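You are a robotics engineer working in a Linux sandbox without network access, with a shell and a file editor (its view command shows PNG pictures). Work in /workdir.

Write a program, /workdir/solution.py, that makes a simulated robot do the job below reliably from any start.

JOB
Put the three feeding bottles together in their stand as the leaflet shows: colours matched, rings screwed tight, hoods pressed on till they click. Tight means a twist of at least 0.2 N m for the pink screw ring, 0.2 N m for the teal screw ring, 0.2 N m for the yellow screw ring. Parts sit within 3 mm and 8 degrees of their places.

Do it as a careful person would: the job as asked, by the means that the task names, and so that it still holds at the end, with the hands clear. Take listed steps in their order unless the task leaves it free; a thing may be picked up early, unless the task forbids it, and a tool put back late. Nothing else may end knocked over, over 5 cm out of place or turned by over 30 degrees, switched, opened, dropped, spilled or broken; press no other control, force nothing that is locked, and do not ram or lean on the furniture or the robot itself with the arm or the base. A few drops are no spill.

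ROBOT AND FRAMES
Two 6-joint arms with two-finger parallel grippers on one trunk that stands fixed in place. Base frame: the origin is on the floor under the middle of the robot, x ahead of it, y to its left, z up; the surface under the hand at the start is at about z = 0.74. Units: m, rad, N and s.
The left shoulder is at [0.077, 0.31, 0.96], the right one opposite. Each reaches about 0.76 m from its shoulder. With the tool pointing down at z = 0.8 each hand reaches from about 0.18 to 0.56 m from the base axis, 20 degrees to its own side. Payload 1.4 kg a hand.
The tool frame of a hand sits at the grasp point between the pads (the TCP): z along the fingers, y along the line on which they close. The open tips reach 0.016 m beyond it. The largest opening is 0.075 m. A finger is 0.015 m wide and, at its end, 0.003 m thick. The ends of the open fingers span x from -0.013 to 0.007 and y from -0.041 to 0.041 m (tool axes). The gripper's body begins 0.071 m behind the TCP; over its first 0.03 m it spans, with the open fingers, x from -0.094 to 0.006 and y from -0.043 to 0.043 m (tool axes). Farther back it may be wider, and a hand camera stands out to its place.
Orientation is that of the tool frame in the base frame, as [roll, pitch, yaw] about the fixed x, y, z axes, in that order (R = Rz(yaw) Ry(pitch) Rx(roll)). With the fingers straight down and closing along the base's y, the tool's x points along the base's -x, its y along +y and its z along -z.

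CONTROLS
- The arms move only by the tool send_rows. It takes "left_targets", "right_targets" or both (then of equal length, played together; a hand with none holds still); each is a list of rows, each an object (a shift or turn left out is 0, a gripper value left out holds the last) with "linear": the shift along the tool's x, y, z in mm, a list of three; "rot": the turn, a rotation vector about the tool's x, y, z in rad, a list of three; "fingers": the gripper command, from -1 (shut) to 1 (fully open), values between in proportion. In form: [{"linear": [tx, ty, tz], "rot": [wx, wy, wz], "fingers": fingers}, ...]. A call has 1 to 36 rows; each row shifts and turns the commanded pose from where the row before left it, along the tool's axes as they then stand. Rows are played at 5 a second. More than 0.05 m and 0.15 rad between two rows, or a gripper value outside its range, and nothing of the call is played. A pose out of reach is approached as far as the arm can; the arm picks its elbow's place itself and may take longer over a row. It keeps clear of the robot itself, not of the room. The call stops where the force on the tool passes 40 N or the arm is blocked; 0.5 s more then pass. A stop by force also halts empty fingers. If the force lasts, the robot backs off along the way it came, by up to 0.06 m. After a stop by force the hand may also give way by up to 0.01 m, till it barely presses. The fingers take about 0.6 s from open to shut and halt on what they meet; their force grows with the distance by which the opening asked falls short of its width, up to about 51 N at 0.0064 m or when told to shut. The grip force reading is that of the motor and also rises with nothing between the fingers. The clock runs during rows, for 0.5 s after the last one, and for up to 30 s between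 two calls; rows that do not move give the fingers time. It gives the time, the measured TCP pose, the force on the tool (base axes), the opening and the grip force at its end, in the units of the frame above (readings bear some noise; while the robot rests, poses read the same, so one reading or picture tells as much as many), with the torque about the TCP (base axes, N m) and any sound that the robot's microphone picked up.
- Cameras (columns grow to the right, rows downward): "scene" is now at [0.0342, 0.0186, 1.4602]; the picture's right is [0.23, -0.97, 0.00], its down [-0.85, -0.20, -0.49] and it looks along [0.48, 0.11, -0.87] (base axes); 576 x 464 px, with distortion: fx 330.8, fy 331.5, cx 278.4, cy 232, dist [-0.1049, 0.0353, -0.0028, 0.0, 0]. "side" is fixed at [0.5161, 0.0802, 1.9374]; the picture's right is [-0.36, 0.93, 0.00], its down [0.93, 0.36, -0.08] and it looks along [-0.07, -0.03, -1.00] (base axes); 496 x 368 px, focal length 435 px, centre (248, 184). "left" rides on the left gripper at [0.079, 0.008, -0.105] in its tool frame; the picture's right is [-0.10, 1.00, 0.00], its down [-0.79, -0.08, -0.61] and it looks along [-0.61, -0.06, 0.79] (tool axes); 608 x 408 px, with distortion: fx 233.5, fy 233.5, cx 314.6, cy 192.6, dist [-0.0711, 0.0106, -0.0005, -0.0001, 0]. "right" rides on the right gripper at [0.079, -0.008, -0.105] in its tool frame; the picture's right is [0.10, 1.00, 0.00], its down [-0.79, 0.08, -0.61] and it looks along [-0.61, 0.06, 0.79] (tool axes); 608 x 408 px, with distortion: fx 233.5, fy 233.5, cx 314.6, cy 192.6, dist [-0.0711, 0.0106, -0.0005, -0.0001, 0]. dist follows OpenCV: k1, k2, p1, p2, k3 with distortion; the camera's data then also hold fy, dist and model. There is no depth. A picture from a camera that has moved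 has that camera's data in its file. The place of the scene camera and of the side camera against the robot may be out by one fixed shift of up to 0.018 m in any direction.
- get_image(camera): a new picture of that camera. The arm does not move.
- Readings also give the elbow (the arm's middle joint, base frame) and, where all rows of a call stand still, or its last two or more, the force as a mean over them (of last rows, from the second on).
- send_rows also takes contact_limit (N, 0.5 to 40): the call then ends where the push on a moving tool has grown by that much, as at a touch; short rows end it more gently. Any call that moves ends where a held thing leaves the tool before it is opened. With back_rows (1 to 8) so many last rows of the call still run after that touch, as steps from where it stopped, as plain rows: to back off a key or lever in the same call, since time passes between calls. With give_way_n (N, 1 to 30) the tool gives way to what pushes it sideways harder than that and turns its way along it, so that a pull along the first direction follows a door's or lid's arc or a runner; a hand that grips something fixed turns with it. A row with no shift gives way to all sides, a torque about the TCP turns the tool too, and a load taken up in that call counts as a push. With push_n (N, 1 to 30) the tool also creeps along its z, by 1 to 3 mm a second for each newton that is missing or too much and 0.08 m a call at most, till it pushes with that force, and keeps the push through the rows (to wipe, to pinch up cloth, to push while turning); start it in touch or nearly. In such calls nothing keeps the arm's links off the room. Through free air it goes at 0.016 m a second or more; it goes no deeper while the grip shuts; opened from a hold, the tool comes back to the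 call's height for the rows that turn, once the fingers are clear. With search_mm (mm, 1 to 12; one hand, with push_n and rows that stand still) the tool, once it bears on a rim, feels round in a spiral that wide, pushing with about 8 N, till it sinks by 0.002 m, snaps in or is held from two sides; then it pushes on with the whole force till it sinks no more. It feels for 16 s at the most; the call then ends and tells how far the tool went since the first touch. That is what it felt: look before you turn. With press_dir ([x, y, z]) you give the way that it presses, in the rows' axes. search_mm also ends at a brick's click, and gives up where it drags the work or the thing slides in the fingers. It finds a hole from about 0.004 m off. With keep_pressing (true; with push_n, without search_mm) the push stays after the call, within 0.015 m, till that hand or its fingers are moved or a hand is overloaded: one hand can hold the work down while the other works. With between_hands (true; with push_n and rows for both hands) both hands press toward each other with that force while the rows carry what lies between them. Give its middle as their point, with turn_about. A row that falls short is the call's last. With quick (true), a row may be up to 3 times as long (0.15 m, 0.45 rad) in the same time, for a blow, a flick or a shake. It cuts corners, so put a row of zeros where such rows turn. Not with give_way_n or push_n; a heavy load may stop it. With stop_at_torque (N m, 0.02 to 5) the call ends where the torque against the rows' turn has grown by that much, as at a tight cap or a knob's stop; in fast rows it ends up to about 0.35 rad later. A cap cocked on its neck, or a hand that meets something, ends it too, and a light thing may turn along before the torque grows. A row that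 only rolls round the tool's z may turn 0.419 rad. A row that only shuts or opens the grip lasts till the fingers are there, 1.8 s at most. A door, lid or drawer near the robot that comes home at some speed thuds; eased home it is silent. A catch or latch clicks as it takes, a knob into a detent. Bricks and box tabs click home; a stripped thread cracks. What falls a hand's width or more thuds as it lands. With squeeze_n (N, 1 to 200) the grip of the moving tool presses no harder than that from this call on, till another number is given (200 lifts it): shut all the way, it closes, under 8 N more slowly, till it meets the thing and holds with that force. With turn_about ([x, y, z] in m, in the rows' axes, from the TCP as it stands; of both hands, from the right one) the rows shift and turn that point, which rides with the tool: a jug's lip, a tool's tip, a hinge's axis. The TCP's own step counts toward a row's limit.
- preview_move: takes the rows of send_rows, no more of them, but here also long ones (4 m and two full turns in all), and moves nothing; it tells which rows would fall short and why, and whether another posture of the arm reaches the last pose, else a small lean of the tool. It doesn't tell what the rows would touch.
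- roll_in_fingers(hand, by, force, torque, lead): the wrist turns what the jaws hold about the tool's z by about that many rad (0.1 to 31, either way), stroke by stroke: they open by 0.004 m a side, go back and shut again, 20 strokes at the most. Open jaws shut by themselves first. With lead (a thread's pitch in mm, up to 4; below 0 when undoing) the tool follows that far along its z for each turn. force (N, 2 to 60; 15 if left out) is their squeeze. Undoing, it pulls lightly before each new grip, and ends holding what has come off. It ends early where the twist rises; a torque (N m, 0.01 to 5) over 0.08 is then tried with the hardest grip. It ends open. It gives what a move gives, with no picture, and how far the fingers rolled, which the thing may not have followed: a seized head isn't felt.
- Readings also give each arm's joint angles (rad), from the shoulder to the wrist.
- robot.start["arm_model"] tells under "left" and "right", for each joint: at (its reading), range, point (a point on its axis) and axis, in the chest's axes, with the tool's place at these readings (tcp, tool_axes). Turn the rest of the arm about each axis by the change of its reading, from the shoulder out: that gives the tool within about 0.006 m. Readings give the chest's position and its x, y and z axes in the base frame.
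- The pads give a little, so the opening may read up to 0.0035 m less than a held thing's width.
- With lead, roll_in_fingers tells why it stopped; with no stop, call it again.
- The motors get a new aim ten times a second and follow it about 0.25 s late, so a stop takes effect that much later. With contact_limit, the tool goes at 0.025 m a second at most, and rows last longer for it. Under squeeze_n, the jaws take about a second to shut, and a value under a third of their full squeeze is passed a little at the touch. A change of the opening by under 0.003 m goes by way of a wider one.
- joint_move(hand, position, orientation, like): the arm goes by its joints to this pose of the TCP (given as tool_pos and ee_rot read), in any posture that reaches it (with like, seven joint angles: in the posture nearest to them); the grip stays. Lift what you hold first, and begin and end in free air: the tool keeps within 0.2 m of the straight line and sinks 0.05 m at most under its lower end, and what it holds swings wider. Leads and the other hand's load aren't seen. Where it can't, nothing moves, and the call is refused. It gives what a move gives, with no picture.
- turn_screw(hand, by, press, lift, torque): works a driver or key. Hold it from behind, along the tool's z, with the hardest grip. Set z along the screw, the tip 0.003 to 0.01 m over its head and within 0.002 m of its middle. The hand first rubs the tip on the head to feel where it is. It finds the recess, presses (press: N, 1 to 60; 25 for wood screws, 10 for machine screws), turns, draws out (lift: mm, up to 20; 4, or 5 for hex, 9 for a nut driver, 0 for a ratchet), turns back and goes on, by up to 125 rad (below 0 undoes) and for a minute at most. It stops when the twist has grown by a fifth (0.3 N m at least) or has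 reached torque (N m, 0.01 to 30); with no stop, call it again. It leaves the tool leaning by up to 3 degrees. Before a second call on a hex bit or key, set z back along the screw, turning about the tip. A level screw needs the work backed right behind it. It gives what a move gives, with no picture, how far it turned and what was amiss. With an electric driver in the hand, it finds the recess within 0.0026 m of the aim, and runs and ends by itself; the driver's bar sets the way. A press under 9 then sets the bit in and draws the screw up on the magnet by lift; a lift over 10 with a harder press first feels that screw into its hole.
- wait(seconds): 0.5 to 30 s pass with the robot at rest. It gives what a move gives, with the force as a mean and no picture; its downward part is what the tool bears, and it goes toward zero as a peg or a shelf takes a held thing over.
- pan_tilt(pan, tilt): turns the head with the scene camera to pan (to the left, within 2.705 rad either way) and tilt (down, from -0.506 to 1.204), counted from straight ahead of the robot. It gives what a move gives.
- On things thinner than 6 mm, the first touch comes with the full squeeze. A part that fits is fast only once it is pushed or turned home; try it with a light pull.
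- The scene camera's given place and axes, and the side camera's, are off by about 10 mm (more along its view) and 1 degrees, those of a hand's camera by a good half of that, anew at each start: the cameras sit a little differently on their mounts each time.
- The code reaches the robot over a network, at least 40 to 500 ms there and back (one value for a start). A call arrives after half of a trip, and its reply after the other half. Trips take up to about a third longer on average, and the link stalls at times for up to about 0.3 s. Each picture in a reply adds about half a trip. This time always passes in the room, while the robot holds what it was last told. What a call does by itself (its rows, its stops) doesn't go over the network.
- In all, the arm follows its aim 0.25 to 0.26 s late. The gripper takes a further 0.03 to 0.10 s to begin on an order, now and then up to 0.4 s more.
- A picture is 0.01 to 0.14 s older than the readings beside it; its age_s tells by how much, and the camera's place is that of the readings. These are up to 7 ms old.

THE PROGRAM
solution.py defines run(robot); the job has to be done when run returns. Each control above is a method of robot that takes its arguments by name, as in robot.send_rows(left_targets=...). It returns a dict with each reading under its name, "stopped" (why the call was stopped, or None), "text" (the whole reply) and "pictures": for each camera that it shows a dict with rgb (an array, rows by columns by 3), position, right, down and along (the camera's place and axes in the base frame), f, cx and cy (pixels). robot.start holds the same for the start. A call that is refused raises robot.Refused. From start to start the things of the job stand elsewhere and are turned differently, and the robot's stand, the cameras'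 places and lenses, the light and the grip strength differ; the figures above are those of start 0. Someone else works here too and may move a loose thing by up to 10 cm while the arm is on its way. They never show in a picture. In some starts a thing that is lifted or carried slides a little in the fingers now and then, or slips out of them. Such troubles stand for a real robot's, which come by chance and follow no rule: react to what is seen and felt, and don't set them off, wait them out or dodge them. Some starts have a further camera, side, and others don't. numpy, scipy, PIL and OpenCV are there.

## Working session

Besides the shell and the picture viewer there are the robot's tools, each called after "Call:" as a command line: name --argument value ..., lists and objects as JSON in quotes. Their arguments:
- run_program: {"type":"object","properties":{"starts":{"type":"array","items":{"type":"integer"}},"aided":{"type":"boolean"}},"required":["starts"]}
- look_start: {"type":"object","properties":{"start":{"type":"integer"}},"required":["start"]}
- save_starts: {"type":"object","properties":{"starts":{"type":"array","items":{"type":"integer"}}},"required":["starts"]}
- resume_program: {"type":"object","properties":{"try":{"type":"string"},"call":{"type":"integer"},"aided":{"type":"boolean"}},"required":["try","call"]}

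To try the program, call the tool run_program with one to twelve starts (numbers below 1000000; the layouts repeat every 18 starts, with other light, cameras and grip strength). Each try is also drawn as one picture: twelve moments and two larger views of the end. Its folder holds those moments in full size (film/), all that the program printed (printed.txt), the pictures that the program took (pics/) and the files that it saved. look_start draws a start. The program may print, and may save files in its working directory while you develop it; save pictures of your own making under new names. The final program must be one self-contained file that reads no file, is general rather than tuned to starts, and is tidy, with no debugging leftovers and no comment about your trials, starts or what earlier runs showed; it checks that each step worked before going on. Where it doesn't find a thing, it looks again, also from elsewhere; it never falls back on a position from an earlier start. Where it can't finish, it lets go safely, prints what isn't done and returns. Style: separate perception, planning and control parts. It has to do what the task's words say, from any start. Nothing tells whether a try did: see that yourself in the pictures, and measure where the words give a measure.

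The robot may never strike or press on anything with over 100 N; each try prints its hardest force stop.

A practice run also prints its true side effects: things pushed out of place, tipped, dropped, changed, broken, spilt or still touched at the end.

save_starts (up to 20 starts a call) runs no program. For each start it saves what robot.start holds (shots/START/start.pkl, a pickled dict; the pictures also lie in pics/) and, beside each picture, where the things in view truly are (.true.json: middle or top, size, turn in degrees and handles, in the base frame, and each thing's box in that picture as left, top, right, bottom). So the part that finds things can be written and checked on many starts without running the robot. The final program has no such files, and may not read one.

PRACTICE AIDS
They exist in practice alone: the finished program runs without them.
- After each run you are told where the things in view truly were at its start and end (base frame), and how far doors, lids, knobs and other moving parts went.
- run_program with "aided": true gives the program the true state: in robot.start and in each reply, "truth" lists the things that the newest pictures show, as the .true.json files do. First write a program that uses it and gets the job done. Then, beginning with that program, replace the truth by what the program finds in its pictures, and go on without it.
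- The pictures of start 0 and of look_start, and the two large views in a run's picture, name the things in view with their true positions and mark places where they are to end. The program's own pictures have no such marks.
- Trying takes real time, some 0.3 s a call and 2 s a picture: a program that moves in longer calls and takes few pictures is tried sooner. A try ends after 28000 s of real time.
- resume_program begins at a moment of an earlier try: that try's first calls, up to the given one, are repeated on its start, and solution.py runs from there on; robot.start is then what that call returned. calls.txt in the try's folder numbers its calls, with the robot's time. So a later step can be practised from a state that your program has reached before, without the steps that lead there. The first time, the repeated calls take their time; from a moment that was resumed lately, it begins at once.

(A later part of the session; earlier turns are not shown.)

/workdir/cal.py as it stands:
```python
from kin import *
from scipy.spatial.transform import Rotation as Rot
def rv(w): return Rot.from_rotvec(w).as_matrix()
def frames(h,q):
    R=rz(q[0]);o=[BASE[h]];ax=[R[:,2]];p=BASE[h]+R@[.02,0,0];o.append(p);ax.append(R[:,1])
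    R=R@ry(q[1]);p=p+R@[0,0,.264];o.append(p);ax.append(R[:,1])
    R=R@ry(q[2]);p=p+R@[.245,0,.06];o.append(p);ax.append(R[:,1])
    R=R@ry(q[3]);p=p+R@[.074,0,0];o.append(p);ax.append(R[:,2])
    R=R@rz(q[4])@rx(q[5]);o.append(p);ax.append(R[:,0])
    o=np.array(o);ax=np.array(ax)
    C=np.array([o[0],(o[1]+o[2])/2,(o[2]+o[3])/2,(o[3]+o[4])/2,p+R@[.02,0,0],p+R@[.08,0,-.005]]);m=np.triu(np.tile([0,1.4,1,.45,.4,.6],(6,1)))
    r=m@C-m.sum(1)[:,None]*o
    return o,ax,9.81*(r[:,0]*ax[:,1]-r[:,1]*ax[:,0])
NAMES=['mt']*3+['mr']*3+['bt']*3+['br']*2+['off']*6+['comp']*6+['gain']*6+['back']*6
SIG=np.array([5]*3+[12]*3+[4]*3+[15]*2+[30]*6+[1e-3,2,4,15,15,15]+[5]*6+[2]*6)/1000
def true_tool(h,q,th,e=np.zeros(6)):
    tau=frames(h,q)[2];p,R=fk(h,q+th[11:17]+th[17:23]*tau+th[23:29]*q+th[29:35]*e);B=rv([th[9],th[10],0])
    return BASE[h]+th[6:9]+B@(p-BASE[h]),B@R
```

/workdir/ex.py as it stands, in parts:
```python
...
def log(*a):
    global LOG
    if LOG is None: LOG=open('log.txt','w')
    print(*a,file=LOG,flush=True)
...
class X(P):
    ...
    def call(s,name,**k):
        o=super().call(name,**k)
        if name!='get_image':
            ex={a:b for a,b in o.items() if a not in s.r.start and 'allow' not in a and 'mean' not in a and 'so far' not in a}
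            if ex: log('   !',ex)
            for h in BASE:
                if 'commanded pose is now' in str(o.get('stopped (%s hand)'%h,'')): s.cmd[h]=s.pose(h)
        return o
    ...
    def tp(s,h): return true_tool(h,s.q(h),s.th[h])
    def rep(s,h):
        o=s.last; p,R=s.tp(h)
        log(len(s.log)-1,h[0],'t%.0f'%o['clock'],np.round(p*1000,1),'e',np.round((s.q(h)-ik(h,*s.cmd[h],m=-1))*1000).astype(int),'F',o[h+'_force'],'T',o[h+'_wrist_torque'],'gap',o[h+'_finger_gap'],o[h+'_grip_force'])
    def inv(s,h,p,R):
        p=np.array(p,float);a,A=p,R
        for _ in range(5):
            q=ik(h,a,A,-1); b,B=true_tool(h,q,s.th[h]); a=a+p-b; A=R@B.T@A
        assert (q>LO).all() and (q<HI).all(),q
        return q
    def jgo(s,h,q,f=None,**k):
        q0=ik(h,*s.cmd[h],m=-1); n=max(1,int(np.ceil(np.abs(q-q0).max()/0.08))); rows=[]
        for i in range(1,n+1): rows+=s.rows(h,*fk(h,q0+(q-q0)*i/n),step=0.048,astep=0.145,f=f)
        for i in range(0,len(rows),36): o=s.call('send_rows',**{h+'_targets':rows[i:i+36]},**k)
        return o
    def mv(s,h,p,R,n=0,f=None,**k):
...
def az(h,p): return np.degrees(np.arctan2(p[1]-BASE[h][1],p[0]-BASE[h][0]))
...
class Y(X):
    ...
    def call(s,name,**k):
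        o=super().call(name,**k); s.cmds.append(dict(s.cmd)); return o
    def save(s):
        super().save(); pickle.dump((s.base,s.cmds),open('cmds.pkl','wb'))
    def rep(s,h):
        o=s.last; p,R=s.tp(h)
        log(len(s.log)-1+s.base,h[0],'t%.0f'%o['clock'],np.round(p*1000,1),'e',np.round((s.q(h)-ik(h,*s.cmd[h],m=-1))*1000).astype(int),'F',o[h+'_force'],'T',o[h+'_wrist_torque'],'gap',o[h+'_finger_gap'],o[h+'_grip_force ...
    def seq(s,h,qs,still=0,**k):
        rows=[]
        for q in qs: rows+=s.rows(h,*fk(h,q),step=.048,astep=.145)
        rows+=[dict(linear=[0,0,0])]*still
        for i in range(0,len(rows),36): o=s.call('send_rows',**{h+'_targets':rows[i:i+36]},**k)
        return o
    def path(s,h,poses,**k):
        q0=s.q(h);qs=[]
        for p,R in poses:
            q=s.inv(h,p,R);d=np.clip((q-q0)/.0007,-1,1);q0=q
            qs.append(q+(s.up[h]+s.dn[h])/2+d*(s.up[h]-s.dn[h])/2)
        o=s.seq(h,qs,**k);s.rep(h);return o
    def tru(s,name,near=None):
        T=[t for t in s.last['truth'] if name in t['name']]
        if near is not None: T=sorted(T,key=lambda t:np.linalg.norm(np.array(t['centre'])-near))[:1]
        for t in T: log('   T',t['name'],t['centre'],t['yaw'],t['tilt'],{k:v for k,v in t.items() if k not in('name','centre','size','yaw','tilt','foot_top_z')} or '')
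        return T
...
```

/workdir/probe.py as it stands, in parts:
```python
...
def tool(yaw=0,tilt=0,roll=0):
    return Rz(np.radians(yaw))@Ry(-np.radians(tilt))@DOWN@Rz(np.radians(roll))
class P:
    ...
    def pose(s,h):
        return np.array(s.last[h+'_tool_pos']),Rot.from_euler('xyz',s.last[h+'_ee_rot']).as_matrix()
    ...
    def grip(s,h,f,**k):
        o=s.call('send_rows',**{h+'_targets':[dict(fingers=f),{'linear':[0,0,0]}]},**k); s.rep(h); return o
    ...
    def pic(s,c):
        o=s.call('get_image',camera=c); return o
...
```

```bash
cd /workdir; cat runs/012*/log.txt | sed 's/ T \[.*\] gap/ g/'; ls runs/012*/pics/*.png | xargs -n1 basename | tr '\n' ' '
```

```text
127 r t178 [554.2 -15.5 911.7] e [  5 -15  13 -10  -2   1] F [-3.5, -2.7, 0.4] g 0.075 0.1
129 r t181 [546.6 -21.9 818.4] e [  3 -14  -3  -2   1  -5] F [0.2, 1.6, -0.2] g 0.075 0.1
      [[0.2, 2.2, 1.9], [0.6, -0.3, 0.3]]
131 r t183 [546.  -19.4 780.4] e [  0 -13 -16  20   7  -3] F [0.3, -0.3, 1.3] g 0.075 0.0
132 r t184 [546.4 -21.5 758.1] e [  3 -11  -9  11   1   2] F [0.9, -0.3, 0.3] g 0.075 0.1
      [[0.3, 0.1, -0.0]]
134 r t188 [546.1 -21.6 755.1] e [ 2 -9  2 -7  4  3] F [-1.2, -0.8, 1.1] g 0.0405 8.3
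   T teat [0.554, -0.017, 0.76] 17.0 0 
136 r t189 [546.1 -21.1 806.6] e [ 1 17  5  0  8  1] F [0.3, 0.3, -1.7] g 0.0405 8.6
137 r t191 [547.2 -22.  924.7] e [ 2 19  9 -7 -7  2] F [-1.5, -0.4, -1.5] g 0.0405 8.5
   T teat [0.554, -0.017, 0.928] 16.0 1 
[0.00256452 0.00096921 0.01848353]
139 r t193 [453.6 119.7 955.5] e [ -1 -18  27 -20  -7   2] F [-3.8, -3.6, -1.4] g 0.0405 8.7
142 r t197 [454.6 119.  905.5] e [ 1 15  8  0  7 -7] F [3.1, 3.7, 0.4] g 0.0405 8.5
      [[-0.9, -0.3, -5.4], [-1.2, -0.1, -4.7], [0.2, 0.6, -1.1]]
   T teat [0.459, 0.126, 0.908] 34.0 1 
145 r t199 [454.3 119.7 903.9] e [  1   2 -13   9  -4  -8] F [0.6, 0.6, 1.5] g 0.0405 8.8
146 r t200 [453.7 120.  898.5] e [ 4  0 -9  7  4 -5] F [-0.8, -0.7, -0.2] g 0.0405 7.9
147 r t201 [455.3 120.2 894. ] e [  5 -17  -3  -5  -6   1] F [-0.7, 0.9, 0.6] g 0.0405 8.8
148 r t202 [456.9 122.8 894.3] e [  2 -17 -17  -3   0   1] F [-0.1, 0.1, 2.3] g 0.0405 8.7
   T teat [0.464, 0.131, 0.899] 33.0 6 
150 r t204 [455.2 120.7 889.5] e [  2 -18  -1  -8  -1   0] F [0.4, -0.7, 0.1] g 0.075 0.0
151 r t205 [453.3 116.1 910.4] e [  3  15  34 -16  -8   0] F [-0.7, -0.4, -0.8] g 0.075 0.0
152 r t207 [454.2 119.3 956.6] e [  1 -16  21 -15  -3   0] F [-0.3, -0.9, -0.8] g 0.075 0.1
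   T teat [0.459, 0.125, 0.892] 31.0 0 
   T vent straw [0.46, 0.126, 0.841] 120.0 0 
155 r t211 [430.7 -15.2 870.4] e [  4  14  -5   4 -14   9] F [2.6, 1.3, -0.2] g 0.075 0.0
156 l t213 [361.3 218.9 959.9] e [ 3 17  6 -6 -9  4] F [-0.3, -0.1, -1.3] g 0.075 0.0
   ! {'left hand out of reach, approached as far as the arm can': 'row 7 (row 7: the arm would meet the other arm; short by 0.011 m and 0.017 rad)'}
157 l t215 [335.4  49.3 944.1] e [ 328 -263  265 -108  -48  180] F [-2.6, 2.9, -0.4] g 0.075 0.0
   ! {'left hand out of reach, approached as far as the arm can': 'row 1 (row 1: the arm would meet the other arm; short by 0.02 m and 0.0 rad)'}
159 l t217 [335.1  48.9 944.1] e [ 331 -344   29  222  -48  183] F [-0.7, 0.4, -1.4] g 0.075 0.1
      [[78.0, 98.9, 126.1], [78.1, 98.9, 126.1]]
   ! {'left hand out of reach, approached as far as the arm can': 'row 1 (row 1: the arm would meet the other arm; short by 0.043 m and 0.035 rad)'}
161 l t219 [335.1  48.8 944.2] e [ 496 -575  -41  450  -67  271] F [-1.1, 1.6, -1.7] g 0.075 0.1
   ! {'left hand out of reach, approached as far as the arm can': 'row 1 (row 1: the arm would meet the other arm; short by 0.021 m and 0.0 rad)'}
   ! {'left hand out of reach, approached as far as the arm can': 'row 1 (row 1: the arm would meet the other arm; short by 0.04 m and 0.035 rad)'}
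164 l t222 [335.2  48.6 944.5] e [ 662 -832  -87  703  -87  358] F [-0.7, 0.8, -0.5] g 0.075 0.1
      [[78.1, 98.8, 186.2], [78.1, 98.6, 186.5], [78.2, 98.6, 186.5]]
166 l t226 [335.2  50.9 944.3] e [ 662 -829  -89  712  -76  352] F [-1.3, 0.9, -0.6] g 0.0 27.8
   T teal screw ring [0.257, -0.05, 0.75] 91.0 0 
   ! {'left hand out of reach, approached as far as the arm can': 'row 1 (row 1: the arm would meet the other arm; short by 0.003 m and 0.0 rad)'}
168 l t228 [319.3  45.7 924.4] e [ 780 -962   24  702  -86  422] F [1.6, -1.8, 0.9] g 0.0 28.5
   ! {'left hand out of reach, approached as far as the arm can': 'row 1 (row 1: the arm would meet the other arm; short by 0.01 m and 0.035 rad)'}
169 l t229 [319.4  45.5 923.6] e [ 774 -866  430 -237  -86  418] F [1.5, -1.3, 0.6] g 0.0 28.1
   T teal screw ring [0.257, -0.05, 0.75] 91.0 0 
[-0.02438884 -0.10531095  0.18722438]
163_right.png 166_right.png 169_right.png 172_right.png 177_right.png 178_left.png 184_right.png 188_right.png 189_left.png 196_left.png 201_left.png 204_left.png 207_left.png 
```

```bash
cd /workdir; cat > solution.py <<'EOF'
import sys; sys.path.insert(0,'/workdir')
from ex import *
def run(robot):
    s=Y(robot,14,('012',152));h='right'
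    try:
        rim=np.array([.4595,.1253,.870])
        s.mv(h,[.45,-.3,.97],tool(30,30));h='left';s.mv(h,[.36,.22,.96],tool(-40,15))
        c=np.array([.257,-.05,.740]);R=tool(az(h,c),0);g=.003*Z-.016*R[:,2]
        s.mv(h,c+.17*Z,R);s.mv(h,c+g+.06*Z,R,1);s.pic(h);s.mv(h,c+g+.02*Z,R);s.mv(h,c+g,R,2);s.pic(h);s.grip(h,-1,squeeze_n=30);s.pic(h);s.tru('teal s')
        s.mv(h,c+g+.05*Z,R);s.mv(h,c+g+.19*Z,R);s.pic(h);T=s.tru('teal s')
        t,Rt=s.tp(h);a=Rt.T@(np.array(T[0]['centre'])-.01*Z-t);log(a)
        R=tool(60,0);t=rim-R@a
        s.mv(h,t+[-.08,0,.055],R);s.mv('right',rim+[-.0,-.19,.0],tool(70,40))
        s.mv(h,t+.052*Z,R,1);s.pic(h);s.mv(h,t+.03*Z,R);s.mv(h,t+.012*Z,R,2);s.pic(h);s.pic('right');s.tru('teal s')
        for i in range(1,8):
            s.mv(h,t+(.012-.004*i)*Z,R);s.tru('teal s')
        s.tru('teat',t);s.pic(h);s.pic('right')
    finally: s.save()
EOF
```

```text
(no output)
```

Call:
resume_program --try "012_start14" --call 152 --aided true

```text
start 14: the program ran to its end; ended at 253 s after 36 calls; force stops 0; side effects: teal feeder ring is still touched; picture: runs/013_start14/film.png
truly, at the start (base frame, m): white bottle stand middle [0.455, 0.125, 0.754], turned -90.0 degrees; pink feeding bottle middle [0.644, 0.374, 0.802], turned 0.0 degrees; pink handle collar middle [0.522, 0.507, 0.775], turned -90.0 degrees; vent straw middle [0.336, -0.011, 0.753], turned -149.0 degrees; teat middle [0.554, -0.017, 0.76], turned 16.0 degrees; teal feeding bottle middle [0.522, 0.39, 0.806], turned -90.0 degrees; teal handle collar middle [0.325, 0.181, 0.767], turned -43.0 degrees; vent straw middle [0.641, -0.27, 0.753], turned -147.0 degrees; teat middle [0.392, -0.223, 0.764], turned -90.0 degrees;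 yellow feeding bottle middle [0.353, 0.448, 0.806], turned 101.0 degrees; yellow handle collar middle [0.272, 0.419, 0.767], turned 95.0 degrees; vent straw middle [0.529, -0.387, 0.753], turned -61.0 degrees; teat middle [0.697, -0.321, 0.76], turned -131.0 degrees; pink screw ring middle [0.428, -0.398, 0.75], turned -156.0 degrees; pink teat hood middle [0.643, -0.171, 0.766], turned 26.0 degrees; teal screw ring middle [0.257, -0.05, 0.75], turned 91.0 degrees
truly, at the end (base frame, m): white bottle stand middle [0.455, 0.125, 0.754], turned -90.0 degrees; pink feeding bottle middle [0.644, 0.374, 0.802], turned 0.0 degrees; pink handle collar middle [0.522, 0.507, 0.775], turned -90.0 degrees; vent straw middle [0.458, 0.124, 0.841], turned 120.0 degrees; teat middle [0.458, 0.125, 0.892], turned 31.0 degrees; teal feeding bottle middle [0.458, 0.125, 0.808], turned -155.0 degrees; teal handle collar middle [0.458, 0.125, 0.825], turned -90.0 degrees; vent straw middle [0.641, -0.27, 0.753], turned -147.0 degrees; teat middle [0.392, -0.223, 0.764], turned -90.0 degrees; yellow feeding bottle middle [0.353, 0.448, 0.806], turned 101.0 degrees; yellow handle collar middle [0.272, 0.419, 0.767], turned 95.0 degrees; vent straw middle [0.529, -0.387, 0.753], turned -61.0 degrees; teat middle [0.697, -0.321, 0.76], turned -131.0 degrees; pink screw ring middle [0.428, -0.398, 0.75], turned -156.0 degrees; pink teat hood middle [0.643, -0.171, 0.766], turned 26.0 degrees; teal screw ring middle [0.458, 0.125, 0.873], turned -148.0 degrees
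```

```bash
cd /workdir; cat runs/013*/log.txt | sed 's/ T \[.*\] gap/ g/'; ls runs/013*/pics/*.png | xargs -n1 basename | tr '\n' ' '
```

```text
153 r t210 [ 449.5 -300.7  970.1] e [ 1  7  0  5 -4  6] F [1.5, -1.0, 2.0] g 0.075 0.1
154 l t212 [362.  219.3 960.1] e [  1  15   8 -12  -1   2] F [0.6, 0.8, -1.1] g 0.075 0.0
155 l t215 [258.2 -50.2 911.9] e [  6 -12   5  -2  -5   7] F [-0.5, 3.1, -1.1] g 0.075 0.1
157 l t218 [258.6 -51.7 820.8] e [ -2  14 -18  15  -1  -6] F [-1.2, 0.7, -0.1] g 0.075 0.1
      [[0.5, -3.5, 2.0], [1.6, -1.7, 1.8]]
159 l t220 [256.3 -51.  778.3] e [  1 -12 -10   7   2 -10] F [0.3, 0.4, 0.9] g 0.075 0.0
162 l t223 [257.9 -49.8 758.2] e [ -1  15 -14   9   1  -8] F [0.5, -0.4, 0.0] g 0.075 0.0
      [[1.0, -0.8, -1.0], [-1.5, 0.9, 0.4], [0.9, 0.2, -0.8]]
164 l t225 [257.7 -50.2 757.9] e [-2 13 -9  2  0 -5] F [1.2, -0.7, 0.2] g 0.0559 26.3
   T teal screw ring [0.257, -0.05, 0.75] 91.0 0 
166 l t227 [259.6 -51.6 809. ] e [ 2 19  4 -3 -1 -2] F [0.8, -1.5, -0.8] g 0.0559 26.7
167 l t229 [259.3 -51.  948.6] e [ 2 21  5 -3 -1  4] F [-0.5, 0.0, -1.4] g 0.0559 26.7
   T teal screw ring [0.259, -0.052, 0.941] 91.0 0 
[-0.00063076 -0.00069706  0.01760803]
169 l t234 [378.4 124.2 941.3] e [ -8  16 -12   7  -2   6] F [0.3, -2.5, -0.4] g 0.0559 26.3
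170 r t236 [461.3 -65.4 871.5] e [ -6 -16  -4   4  -9   3] F [-0.7, -0.1, 0.5] g 0.075 0.0
172 l t239 [459.8 123.1 940.8] e [ -4  18 -23  12   3 -12] F [2.9, -0.6, -0.1] g 0.0559 26.7
      [[0.9, -2.3, 1.4], [1.2, -2.0, 1.2]]
174 l t241 [458.  123.6 914.8] e [ -5  22 -18   9  -6  -7] F [0.9, -0.1, 0.5] g 0.0559 26.9
177 l t244 [459.9 124.8 900.6] e [-3 16 13 -6 -8  2] F [-2.4, 0.1, -1.4] g 0.0559 26.6
      [[1.9, -1.2, 2.2], [-0.9, -0.5, -1.8], [1.3, -0.3, 1.0]]
   T teal screw ring [0.46, 0.124, 0.893] -149.0 0 
180 l t246 [459.  124.7 894.6] e [  0 -16  -9   0  -2   0] F [0.4, -0.4, 0.7] g 0.0559 26.8
   T teal screw ring [0.459, 0.124, 0.888] -149.0 0 
181 l t247 [458.  124.4 889.4] e [ -3  -9 -15   8  -1   0] F [-1.0, 0.5, 0.8] g 0.0559 27.2
   T teal screw ring [0.458, 0.124, 0.883] -149.0 0 
182 l t248 [458.1 125.7 888.5] e [ -2  15 -18  15  -1 -10] F [-1.2, -0.9, 0.6] g 0.0559 26.3
   T teal screw ring [0.458, 0.125, 0.881] -149.0 0 
183 l t249 [458.2 124.6 884.5] e [ -2 -16 -16  11   0   0] F [-0.1, 0.0, 0.4] g 0.0559 26.5
   T teal screw ring [0.459, 0.124, 0.878] -149.0 0 
184 l t250 [458.5 124.5 879.9] e [ -4 -16 -14   7   4   0] F [1.6, 0.0, 3.4] g 0.0559 26.2
   T teal screw ring [0.458, 0.124, 0.873] -149.0 0 
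185 l t251 [458.5 124.3 879.5] e [ -2 -18 -24  20  -2   1] F [1.4, 0.2, 6.3] g 0.0559 26.5
   T teal screw ring [0.458, 0.124, 0.873] -149.0 0 
186 l t252 [458.1 124.6 879.3] e [ -3 -26 -27  28  -4   0] F [0.7, 0.1, 7.2] g 0.0559 27.1
   T teal screw ring [0.458, 0.125, 0.873] -148.0 0 
   T teat [0.458, 0.125, 0.892] 31.0 0 
196_left.png 201_left.png 203_left.png 207_left.png 213_left.png 218_left.png 219_right.png 228_left.png 229_right.png 
```

```bash
cd /workdir; cat >> ex.py <<'EOF'
    def st(s):
        T={t['name']:t for t in s.last['truth']}
        log('      ',*['%s %s y%d t%d |'%(k.split()[-1],np.round(np.array(T[k]['centre'])*1000).astype(int),T[k]['yaw'],T[k]['tilt']) for k in('teal screw ring','teal feeding bottle','teal handle collar','white bottle stand') if k in T])
EOF
cat > solution.py <<'EOF'
import sys; sys.path.insert(0,'/workdir')
from ex import *
def run(robot):
    s=Y(robot,14,('013',184));h='left'
    try:
        t=np.array([.4587,.1248,.8795])
        for k in range(5):
            for y in range(60,-120,-60):
                s.path(h,[(t-.0015*Z,tool(y-d,0)) for d in range(6,61,6)]);s.st()
                t[2]=s.tp(h)[0][2]
            s.pic(h);s.pic('right')
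            s.grip(h,1);s.path(h,[(t+.001*Z,tool(y,0)) for y in range(-114,61,6)]);s.mv(h,t,tool(60,0),1);s.grip(h,-1,squeeze_n=30);s.st()
    finally: s.save()
EOF
```

```text
(no output)
```

Call:
resume_program --try "013_start14" --call 184 --aided true

```text
start 14: the program ran to its end; ended at 357 s after 49 calls; force stops 0; side effects: teal feeder ring is still touched; picture: runs/014_start14/film.png
truly, at the start (base frame, m): white bottle stand middle [0.455, 0.125, 0.754], turned -90.0 degrees; pink feeding bottle middle [0.644, 0.374, 0.802], turned 0.0 degrees; pink handle collar middle [0.522, 0.507, 0.775], turned -90.0 degrees; vent straw middle [0.336, -0.011, 0.753], turned -149.0 degrees; teat middle [0.554, -0.017, 0.76], turned 16.0 degrees; teal feeding bottle middle [0.522, 0.39, 0.806], turned -90.0 degrees; teal handle collar middle [0.325, 0.181, 0.767], turned -43.0 degrees; vent straw middle [0.641, -0.27, 0.753], turned -147.0 degrees; teat middle [0.392, -0.223, 0.764], turned -90.0 degrees; yellow feeding bottle middle [0.353, 0.448, 0.806], turned 101.0 degrees; yellow handle collar middle [0.272, 0.419, 0.767], turned 95.0 degrees; vent straw middle [0.529, -0.387, 0.753], turned -61.0 degrees; teat middle [0.697, -0.321, 0.76], turned -131.0 degrees; pink screw ring middle [0.428, -0.398, 0.75], turned -156.0 degrees; pink teat hood middle [0.643, -0.171, 0.766], turned 26.0 degrees; teal screw ring middle [0.257, -0.05, 0.75], turned 91.0 degrees
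truly, at the end (base frame, m): white bottle stand middle [0.455, 0.125, 0.754], turned -90.0 degrees; pink feeding bottle middle [0.644, 0.374, 0.802], turned 0.0 degrees; pink handle collar middle [0.522, 0.507, 0.775], turned -90.0 degrees; teat middle [0.461, 0.124, 0.892], turned -146.0 degrees; teal feeding bottle middle [0.46, 0.125, 0.808], turned 29.0 degrees; teal handle collar middle [0.46, 0.125, 0.825], turned 93.0 degrees; vent straw middle [0.641, -0.27, 0.753], turned -147.0 degrees; teat middle [0.392, -0.223, 0.764], turned -90.0 degrees; yellow feeding bottle middle [0.353, 0.448, 0.806], turned 101.0 degrees; yellow handle collar middle [0.272, 0.419, 0.767], turned 95.0 degrees; vent straw middle [0.529, -0.387, 0.753], turned -61.0 degrees; teat middle [0.697, -0.321, 0.76], turned -131.0 degrees; pink screw ring middle [0.428, -0.398, 0.75], turned -156.0 degrees; pink teat hood middle [0.643, -0.171, 0.766], turned 26.0 degrees; teal screw ring middle [0.46, 0.125, 0.874], turned 35.0 degrees; teal teat hood middle [0.297, -0.418, 0.766], turned 73.0 degrees
```

```bash
cd /workdir; cat runs/014*/log.txt | sed 's/ gap.*//; s/| stand .455 125 754. y-90 t0 |//'; ls runs/014*/pics/*.png | xargs -n1 basename | tr '\n' ' '
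```

```text
185 l t253 [459.2 124.3 880.1] e [  5  -9  -2   6  -2 -11] F [-4.2, 1.4, 0.2] T [0.0, -0.06, 0.02]
       ring [460 125 873] y152 t0 | bottle [460 125 808] y146 t0 | collar [460 125 825] y-150 t0 
186 l t256 [460.1 123.9 880.7] e [  5  19 -27  22  -1 -10] F [0.4, 0.2, 0.8] T [-0.03, 0.04, 0.05]
       ring [460 125 873] y92 t0 | bottle [460 125 808] y86 t0 | collar [461 125 825] y150 t0 
187 l t259 [460.2 124.5 881. ] e [  5  18 -24  21  -1 -13] F [2.3, -0.9, 0.8] T [0.05, -0.05, 0.07]
       ring [460 125 873] y32 t0 | bottle [460 125 808] y26 t0 | collar [460 125 825] y91 t0 
190 l t261 [459.8 123.9 879.9] e [  3  19 -21  19  -1  -4] F [0.9, -0.4, -0.4] T [-0.05, 0.02, 0.03]
191 l t268 [461.2 122.9 879.9] e [ -5  23 -17   7  -4   3] F [2.7, -0.7, -0.7] T [-0.02, -0.01, 0.0]
193 l t270 [460.2 123.6 879.1] e [ -6  19 -12  -1   0  -8] F [1.6, -0.2, 0.4] T [-0.04, 0.0, 0.03]
      [[1.9, -1.7, -2.1], [1.5, -1.2, -2.0]]
194 l t272 [459.9 123.8 879.3] e [ -6  19 -11   0   1  -8] F [1.7, -1.0, -0.5] T [-0.03, -0.02, 0.0]
       ring [461 125 874] y32 t1 | bottle [460 125 808] y26 t1 | collar [461 125 825] y91 t1 
195 l t274 [457.7 123.5 878.7] e [  4  -6   5   1  -5 -15] F [-1.5, 0.7, -1.4] T [-0.03, 0.02, -0.01]
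       ring [461 125 874] y-27 t1 | bottle [460 125 808] y-33 t1 | collar [460 124 825] y31 t1 
196 l t277 [458.6 124.  879.2] e [  4  21 -27  22  -1 -15] F [1.4, -1.2, 1.7] T [-0.06, 0.05, 0.06]
       ring [460 124 874] y-87 t1 | bottle [460 124 808] y-93 t1 | collar [459 124 825] y-29 t1 
197 l t280 [459.8 125.6 878.8] e [  7  23 -26  21  -3 -11] F [0.3, 0.1, 0.3] T [0.02, 0.0, 0.03]
       ring [459 124 874] y-147 t0 | bottle [459 124 808] y-153 t0 | collar [459 125 825] y-89 t0 
200 l t282 [459.1 125.5 877.2] e [ 5 17 -9  6 -1 -4] F [0.3, 0.1, -0.8] T [-0.01, -0.02, 0.02]
201 l t289 [461.4 124.  879.6] e [ -4  29 -31  17  -2   9] F [1.9, -0.3, 0.0] T [-0.01, -0.01, -0.01]
202 l t290 [459.4 124.2 878.8] e [ -2  18 -13   8  -7 -10] F [2.2, -0.8, 0.3] T [0.0, 0.01, 0.01]
      [[0.7, -0.6, 0.0]]
203 l t292 [459.4 124.5 878.6] e [-1 15 -8  3 -6 -5] F [-0.1, -0.5, 0.3] T [0.01, 0.0, 0.0]
       ring [460 124 873] y-147 t0 | bottle [459 124 808] y-154 t0 | collar [459 125 825] y-89 t0 
204 l t295 [459.3 124.2 878. ] e [  6  -6  -1   3  -4 -11] F [-3.3, 0.9, 0.4] T [0.01, 0.0, 0.01]
       ring [460 125 873] y154 t0 | bottle [460 125 808] y147 t0 | collar [460 126 825] y-148 t0 
205 l t298 [459.6 123.3 878.7] e [  4  17 -22  14  -2 -10] F [1.6, -2.1, 0.9] T [-0.02, 0.06, 0.05]
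       ring [460 125 873] y94 t0 | bottle [460 125 808] y87 t0 | collar [460 125 825] y152 t0 
206 l t301 [459.2 124.1 878.9] e [  3  22 -26  20  -2 -19] F [1.8, -0.7, 0.9] T [0.05, 0.06, 0.04]
       ring [459 125 873] y34 t0 | bottle [459 125 808] y28 t0 | collar [459 125 825] y92 t0 
209 l t303 [459.1 123.6 877.6] e [  2  17 -12   6  -2 -14] F [2.4, -0.7, 0.0] T [0.0, 0.02, 0.01]
210 l t310 [460.5 123.6 879.6] e [ -5  23 -20  10  -4   8] F [3.3, -0.2, -0.2] T [0.01, 0.03, -0.01]
212 l t312 [458.4 124.6 878.8] e [  0  19 -13   5  -3   1] F [0.7, 0.0, -0.5] T [0.0, 0.01, -0.05]
      [[1.8, -0.8, 0.2], [-0.3, -0.2, -0.1]]
213 l t314 [458.3 124.3 878.9] e [ -1  18 -13   6  -3   0] F [1.3, -0.4, 0.3] T [-0.03, -0.04, 0.0]
       ring [459 125 873] y34 t0 | bottle [459 125 808] y28 t0 | collar [459 125 825] y92 t0 
214 l t317 [457.9 124.1 878.2] e [ 4 -3 -5 11 -3 -9] F [-3.9, 0.7, -0.1] T [-0.03, -0.04, 0.04]
       ring [460 125 874] y-26 t0 | bottle [460 125 808] y-32 t0 | collar [460 125 825] y33 t0 
215 l t320 [459.4 125.4 878.3] e [  7  21 -25  18   0 -12] F [0.0, 0.3, 0.6] T [0.03, -0.04, 0.05]
       ring [460 125 873] y-85 t0 | bottle [460 125 808] y-92 t0 | collar [460 125 825] y-27 t0 
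216 l t323 [460.4 124.7 879.1] e [  4  19 -24  13   2 -11] F [3.2, -1.6, 1.8] T [-0.09, 0.03, 0.04]
       ring [460 125 873] y-146 t0 | bottle [460 125 808] y-152 t0 | collar [460 125 825] y-87 t0 
219 l t325 [459.9 124.9 878. ] e [  4  18 -16   8   2  -7] F [1.1, -1.1, 0.7] T [-0.01, 0.02, 0.01]
220 l t332 [459.1 123.6 879.2] e [ -6  21 -14   7  -4   3] F [-0.1, 0.0, 0.4] T [-0.01, -0.03, -0.03]
222 l t334 [458.6 123.8 879.3] e [ -6  18 -13   8   4  -9] F [0.1, -0.5, -0.2] T [0.02, -0.01, -0.01]
      [[-0.1, -1.1, -0.0], [-0.1, -1.0, 0.2]]
223 l t336 [458.6 124.2 879.2] e [ -5  18 -12   7   4  -9] F [0.4, -1.2, 0.9] T [-0.01, -0.01, 0.02]
       ring [460 125 873] y-146 t0 | bottle [460 125 808] y-152 t0 | collar [460 125 825] y-88 t0 
224 l t338 [458.2 123.9 878.7] e [  3   1 -13  17  -3 -14] F [-3.8, 1.5, 0.0] T [-0.03, 0.0, 0.05]
       ring [461 125 874] y155 t1 | bottle [460 125 808] y148 t1 | collar [461 125 825] y-147 t1 
225 l t341 [459.  125.5 879.3] e [  5  17 -19  14   3 -16] F [1.9, -1.5, 0.6] T [-0.03, 0.01, 0.07]
       ring [460 125 873] y95 t0 | bottle [460 125 808] y89 t0 | collar [460 125 825] y153 t0 
226 l t344 [460.8 124.4 879.2] e [  3  25 -30  16   4 -15] F [1.9, 0.7, 0.3] T [0.0, 0.01, 0.0]
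       ring [460 124 873] y35 t0 | bottle [460 125 808] y28 t0 | collar [460 124 825] y93 t0 
229 l t346 [459.9 125.1 878.3] e [  3  23 -22  13   3 -12] F [2.2, -0.7, -0.1] T [0.01, 0.02, 0.05]
230 l t353 [460.  124.2 880.1] e [ -6  24 -22  12  -1   4] F [2.6, -0.5, 0.3] T [-0.02, 0.03, -0.06]
232 l t355 [459.8 124.1 878.8] e [ -2  21 -17   7  -6   5] F [-0.7, 0.6, -0.8] T [-0.03, -0.01, 0.0]
      [[0.9, -0.8, 1.0], [1.1, -0.7, -0.4]]
233 l t357 [459.6 124.1 878.9] e [ -2  23 -19  11  -6   5] F [-0.3, 0.1, 0.9] T [-0.04, 0.01, -0.04]
       ring [460 125 874] y35 t0 | bottle [460 125 808] y29 t0 | collar [460 125 825] y93 t0 
231_left.png 232_right.png 242_left.png 243_right.png 252_left.png 253_right.png 263_left.png 264_right.png 274_left.png 275_right.png 
```

```bash
cd /workdir; cat > solution.py <<'EOF'
import sys; sys.path.insert(0,'/workdir')
from ex import *
def run(robot):
    s=Y(robot,14,('013',184));h='left'
    try:
        for n in(8,14,20,28):
            o=s.call('send_rows',left_targets=[dict(linear=[0,0,0])]*8,push_n=n);s.rep(h);s.st()
            o=s.call('send_rows',left_targets=[dict(linear=[0,0,0])]*6+[dict(rot=[0,0,.1])]*7,push_n=n);s.rep(h);s.st()
        o=s.call('wait',seconds=1);s.rep(h);s.st()
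        o=s.call('roll_in_fingers',hand=h,by=4,force=20,torque=.3,lead=3);s.rep(h);s.st()
    finally: s.save()
EOF
```

```text
(no output)
```

Call:
resume_program --try "013_start14" --call 184 --aided true

```text
start 14: the program ran to its end; ended at 340 s after 10 calls; force stops 0; side effects: none; picture: runs/015_start14/film.png
truly, at the start (base frame, m): white bottle stand middle [0.455, 0.125, 0.754], turned -90.0 degrees; pink feeding bottle middle [0.644, 0.374, 0.802], turned 0.0 degrees; pink handle collar middle [0.522, 0.507, 0.775], turned -90.0 degrees; vent straw middle [0.336, -0.011, 0.753], turned -149.0 degrees; teat middle [0.554, -0.017, 0.76], turned 16.0 degrees; teal feeding bottle middle [0.522, 0.39, 0.806], turned -90.0 degrees; teal handle collar middle [0.325, 0.181, 0.767], turned -43.0 degrees; vent straw middle [0.641, -0.27, 0.753], turned -147.0 degrees; teat middle [0.392, -0.223, 0.764], turned -90.0 degrees; yellow feeding bottle middle [0.353, 0.448, 0.806], turned 101.0 degrees; yellow handle collar middle [0.272, 0.419, 0.767], turned 95.0 degrees; vent straw middle [0.529, -0.387, 0.753], turned -61.0 degrees; teat middle [0.697, -0.321, 0.76], turned -131.0 degrees; pink screw ring middle [0.428, -0.398, 0.75], turned -156.0 degrees; pink teat hood middle [0.643, -0.171, 0.766], turned 26.0 degrees; teal screw ring middle [0.257, -0.05, 0.75], turned 91.0 degrees
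truly, at the end (base frame, m): white bottle stand middle [0.456, 0.125, 0.754], turned -90.0 degrees; pink feeding bottle middle [0.644, 0.374, 0.802], turned 0.0 degrees; pink handle collar middle [0.522, 0.507, 0.775], turned -90.0 degrees; teat middle [0.46, 0.125, 0.892], turned -146.0 degrees; teal feeding bottle middle [0.46, 0.125, 0.808], turned 29.0 degrees; teal handle collar middle [0.459, 0.126, 0.825], turned 92.0 degrees; vent straw middle [0.641, -0.27, 0.753], turned -147.0 degrees; teat middle [0.392, -0.223, 0.764], turned -90.0 degrees; yellow feeding bottle middle [0.353, 0.448, 0.806], turned 101.0 degrees; yellow handle collar middle [0.272, 0.419, 0.767], turned 95.0 degrees; vent straw middle [0.529, -0.387, 0.753], turned -61.0 degrees; teat middle [0.697, -0.321, 0.76], turned -131.0 degrees; pink screw ring middle [0.428, -0.398, 0.75], turned -156.0 degrees; pink teat hood middle [0.643, -0.171, 0.766], turned 26.0 degrees; teal screw ring middle [0.46, 0.125, 0.871], turned -170.0 degrees; teal teat hood middle [0.297, -0.418, 0.766], turned 73.0 degrees
```

```bash
cd /workdir; cat runs/015*/log.txt | sed 's/ gap.*//; s/| stand .455 125 754. y-90 t0 |//'
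```

```text
185 l t252 [458.4 125.  879.4] e [ -2 -19  -5   0   0  -1] F [1.2, -0.1, 8.0] T [0.18, 0.09, -0.05]
       ring [458 125 873] y-148 t0 | bottle [458 125 808] y-155 t0 | collar [458 125 825] y-90 t0 
186 l t256 [457.5 126.1 878.5] e [ -28   82 -175   61  -14  649] F [-2.7, 0.6, 6.9] T [0.13, 0.08, 0.06]
       ring [458 127 873] y173 t1 | bottle [458 125 808] y-156 t1 | collar [458 126 825] y-91 t1 
187 l t258 [457.8 125.4 877.8] e [ -29   83 -174   58  -14  649] F [0.7, 0.0, 13.9] T [0.33, 0.12, 0.01]
       ring [458 127 873] y173 t1 | bottle [458 125 808] y-156 t1 | collar [458 126 825] y-91 t1 
188 l t262 [457.8 125.3 876.6] e [ -91  130 -256   83  -11 1287] F [-1.5, -0.2, 13.5] T [0.15, 0.14, 0.04]
       ring [458 126 873] y133 t1 | bottle [458 125 808] y-156 t1 | collar [458 126 825] y-91 t1 
189 l t264 [458.8 124.7 875.6] e [ -91  130 -253   75  -10 1287] F [0.0, -1.2, 19.6] T [0.22, 0.06, 0.04]
       ring [459 126 872] y133 t1 | bottle [459 125 808] y-157 t1 | collar [458 126 825] y-92 t1 
190 l t267 [459.5 124.  874.4] e [-157   97 -192   44   -6 1922] F [-0.4, -1.1, 20.8] T [-0.11, 0.26, 0.1]
       ring [459 124 872] y93 t0 | bottle [459 125 808] y-157 t0 | collar [459 125 825] y-92 t0 
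191 l t270 [459.6 124.9 873.1] e [-157   90 -175   28   -1 1923] F [-0.3, -0.7, 25.6] T [-0.12, 0.33, 0.02]
       ring [459 125 872] y92 t0 | bottle [459 125 808] y-157 t0 | collar [459 125 825] y-93 t0 
192 l t273 [460.5 126.  869.8] e [-210   -3    5  -53   37 2574] F [-5.2, -1.9, 28.2] T [0.03, 0.55, 0.09]
       ring [460 126 871] y52 t0 | bottle [460 126 808] y-158 t0 | collar [460 126 825] y-93 t0 
193 l t275 [460.5 126.  869.7] e [-210   -3    6  -54   37 2576] F [-4.1, -2.2, 26.3] T [0.08, 0.49, 0.04]
       ring [460 126 871] y52 t0 | bottle [460 126 808] y-158 t0 | collar [460 126 825] y-93 t0 
   ! {'fingers rolled': 3.997, 'strokes': 4}
194 l t340 [469.3 125.8 866.7] e [  -5  147 -237   94  -15  433] F [-1.0, -0.1, 0.0] T [0.0, 0.02, -0.02]
       ring [460 125 871] y-170 t0 | bottle [460 125 808] y29 t0 | collar [459 126 825] y92 t0 | stand [456 125 754] y-90 t0 |
```

```bash
cd /workdir; cat > m8.py <<'EOF'
from ex import *
D=[]
for r in('009','010','011','013','014'):
    d=glob.glob('runs/%s*'%r)[0];L=pickle.load(open(d+'/log.pkl','rb'));b,C=pickle.load(open(d+'/cmds.pkl','rb'))
    for (n,k,o),c in zip(L[1:],C[1:]):
        for h in BASE:
            if h+'_targets' not in k: continue
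            p=np.array(o[h+'_tool_pos']);q=ik(h,p,Rot.from_euler('xyz',o[h+'_ee_rot']).as_matrix(),-1);e=q-ik(h,*c[h],-1)
            O,ax,g=frames(h,q);tau=np.cross(ax,p-O)@o[h+'_force']+ax@o[h+'_wrist_torque'];D.append((e,tau,g))
D=np.array(D)
import cv2
im=np.full((500,1200,3),255,np.uint8)
for j in range(6):
    e,t=D[:,0,j],D[:,1,j];print(j,np.polyfit(e,t,1),np.polyfit(t,e,1),np.abs(e).max(),np.abs(t).max())
    x0,y0=200+400*(j%3),125+250*(j//3);cv2.line(im,(x0-190,y0),(x0+190,y0),0);cv2.line(im,(x0,y0-120),(x0,y0+120),0)
    for a,b in zip(e/np.abs(e).max(),t/np.abs(t).max()): cv2.circle(im,(int(x0+a*190),int(y0-b*120)),2,(0,0,255),-1)
cv2.imwrite('v/a.png',im)
EOF
python3 m8.py
```

```text
0 [ 4.91362563 -0.01335028] [0.00120528 0.00022622] 0.00832802850750941 0.77368
1 [ 7.94826929 -0.12285056] [0.00501912 0.00755304] 0.03717947344801542 2.8594496450069284
2 [34.44587644  0.25691863] [ 0.01206723 -0.00820076] 0.03669124906489363 1.8813007963365316
3 [-14.98443144   0.09170404] [-0.00704984  0.00570355] 0.038630756047124515 1.0685499950509163
4 [ 2.38755268 -0.00427522] [ 0.00708061 -0.0010649 ] 0.013391929593804766 0.3450219831043523
5 [ 2.04314163 -0.00409136] [ 0.01548159 -0.0035036 ] 0.01915315294609843 0.22313734311406902
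```

View /workdir/v/a.png

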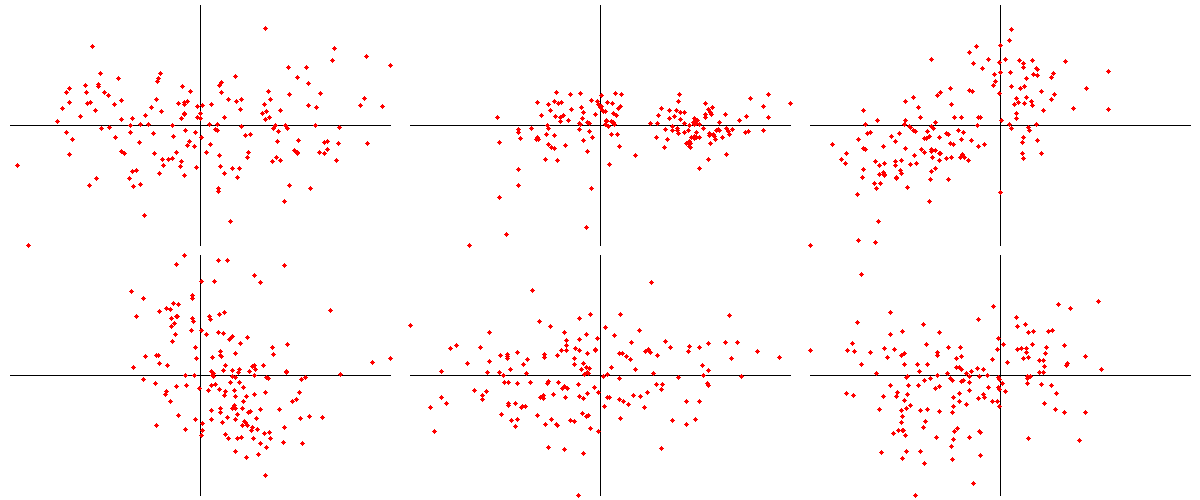

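```bash
cd /workdir; cat >> ex.py <<'EOF'
    KP=np.array([80,80,80,20,10,10.]);CO=np.array([.8,.8,1.5,8.5,13,13])/1000
    def load(s,h,q,x,F,M):
        o,ax,_=frames(h,q);return np.cross(ax,x-o)@F+ax@M
    def press(s,h,items,x,**k):
        q0=s.q(h);qs=[]
        for i,(p,R,N,M) in enumerate(items):
            q=s.inv(h,p,R);d=np.clip((q-q0)/.002,-1,1)*(i>0);q0=q;tau=s.load(h,q,x,-N*Z,-M*Z)
            qs.append(q+d*np.array([4.5,14,11,7.5,7.5,6])/1000+tau*(1/s.KP+s.CO))
        o=s.seq(h,qs,**k);s.rep(h);q=s.q(h)
        log('       want',np.round(tau,2),'got',np.round(-s.load(h,q,s.pose(h)[0],o.get(h+'_mean force',o[h+'_force']),o[h+'_wrist_torque']),2),'rot',np.round(Rot.from_matrix(s.tp(h)[1]@R.T).as_rotvec(degrees=True),1));return o
    def sync(s,h):
        p,R=s.pose(h);s.cmd[h]=(p,R);s.call('joint_move',hand=h,position=p.tolist(),orientation=s.last[h+'_ee_rot']);s.rep(h)
EOF
cat > solution.py <<'EOF'
import sys; sys.path.insert(0,'/workdir')
from ex import *
def run(robot):
    s=Y(robot,14,('013',184));h='left'
    try:
        s.mv('right',[.45,-.25,.95],tool(70,40));s.sync('right')
        s.grip(h,1);s.mv(h,[.4587,.1248,.92],tool(60,0));s.mv(h,[.42,.14,.96],tool(-24,20));s.sync(h)
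        x=np.array([.459,.1250,.865])
        for tl in(0,30):
            R=tool(-24,tl);t=x-.014*R[:,2]+.002*Z
            s.mv(h,t+.04*Z,R);s.mv(h,t,R,2);s.grip(h,-1,squeeze_n=50);s.st()
            N0=0
            for N in(5,10,15,20,25,0):
                s.press(h,[(t,R,n,0) for n in np.linspace(N0,N,6)],x,still=3);s.st();N0=N
            s.grip(h,1);s.mv(h,t+.04*Z,R)
    finally: s.save()
EOF
```

```text
(no output)
```

Call:
resume_program --try "013_start14" --call 184 --aided true

```text
start 14: the program ran to its end; ended at 316 s after 32 calls; force stops 0; side effects: none; picture: runs/016_start14/film.png
truly, at the start (base frame, m): white bottle stand middle [0.455, 0.125, 0.754], turned -90.0 degrees; pink feeding bottle middle [0.644, 0.374, 0.802], turned 0.0 degrees; pink handle collar middle [0.522, 0.507, 0.775], turned -90.0 degrees; vent straw middle [0.336, -0.011, 0.753], turned -149.0 degrees; teat middle [0.554, -0.017, 0.76], turned 16.0 degrees; teal feeding bottle middle [0.522, 0.39, 0.806], turned -90.0 degrees; teal handle collar middle [0.325, 0.181, 0.767], turned -43.0 degrees; vent straw middle [0.641, -0.27, 0.753], turned -147.0 degrees; teat middle [0.392, -0.223, 0.764], turned -90.0 degrees; yellow feeding bottle middle [0.353, 0.448, 0.806], turned 101.0 degrees; yellow handle collar middle [0.272, 0.419, 0.767], turned 95.0 degrees; vent straw middle [0.529, -0.387, 0.753], turned -61.0 degrees; teat middle [0.697, -0.321, 0.76], turned -131.0 degrees; pink screw ring middle [0.428, -0.398, 0.75], turned -156.0 degrees; pink teat hood middle [0.643, -0.171, 0.766], turned 26.0 degrees; teal screw ring middle [0.257, -0.05, 0.75], turned 91.0 degrees
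truly, at the end (base frame, m): white bottle stand middle [0.455, 0.125, 0.754], turned -90.0 degrees; pink feeding bottle middle [0.644, 0.374, 0.802], turned 0.0 degrees; pink handle collar middle [0.522, 0.507, 0.775], turned -90.0 degrees; teat middle [0.46, 0.125, 0.892], turned 30.0 degrees; teal feeding bottle middle [0.46, 0.125, 0.808], turned -155.0 degrees; teal handle collar middle [0.459, 0.125, 0.825], turned -91.0 degrees; vent straw middle [0.641, -0.27, 0.753], turned -147.0 degrees; teat middle [0.392, -0.223, 0.764], turned -90.0 degrees; yellow feeding bottle middle [0.353, 0.448, 0.806], turned 101.0 degrees; yellow handle collar middle [0.272, 0.419, 0.767], turned 95.0 degrees; vent straw middle [0.529, -0.387, 0.753], turned -61.0 degrees; teat middle [0.697, -0.321, 0.76], turned -131.0 degrees; pink screw ring middle [0.428, -0.398, 0.75], turned -156.0 degrees; pink teat hood middle [0.643, -0.171, 0.766], turned 26.0 degrees; teal screw ring middle [0.46, 0.125, 0.873], turned -149.0 degrees; teal teat hood middle [0.297, -0.418, 0.766], turned 73.0 degrees
```

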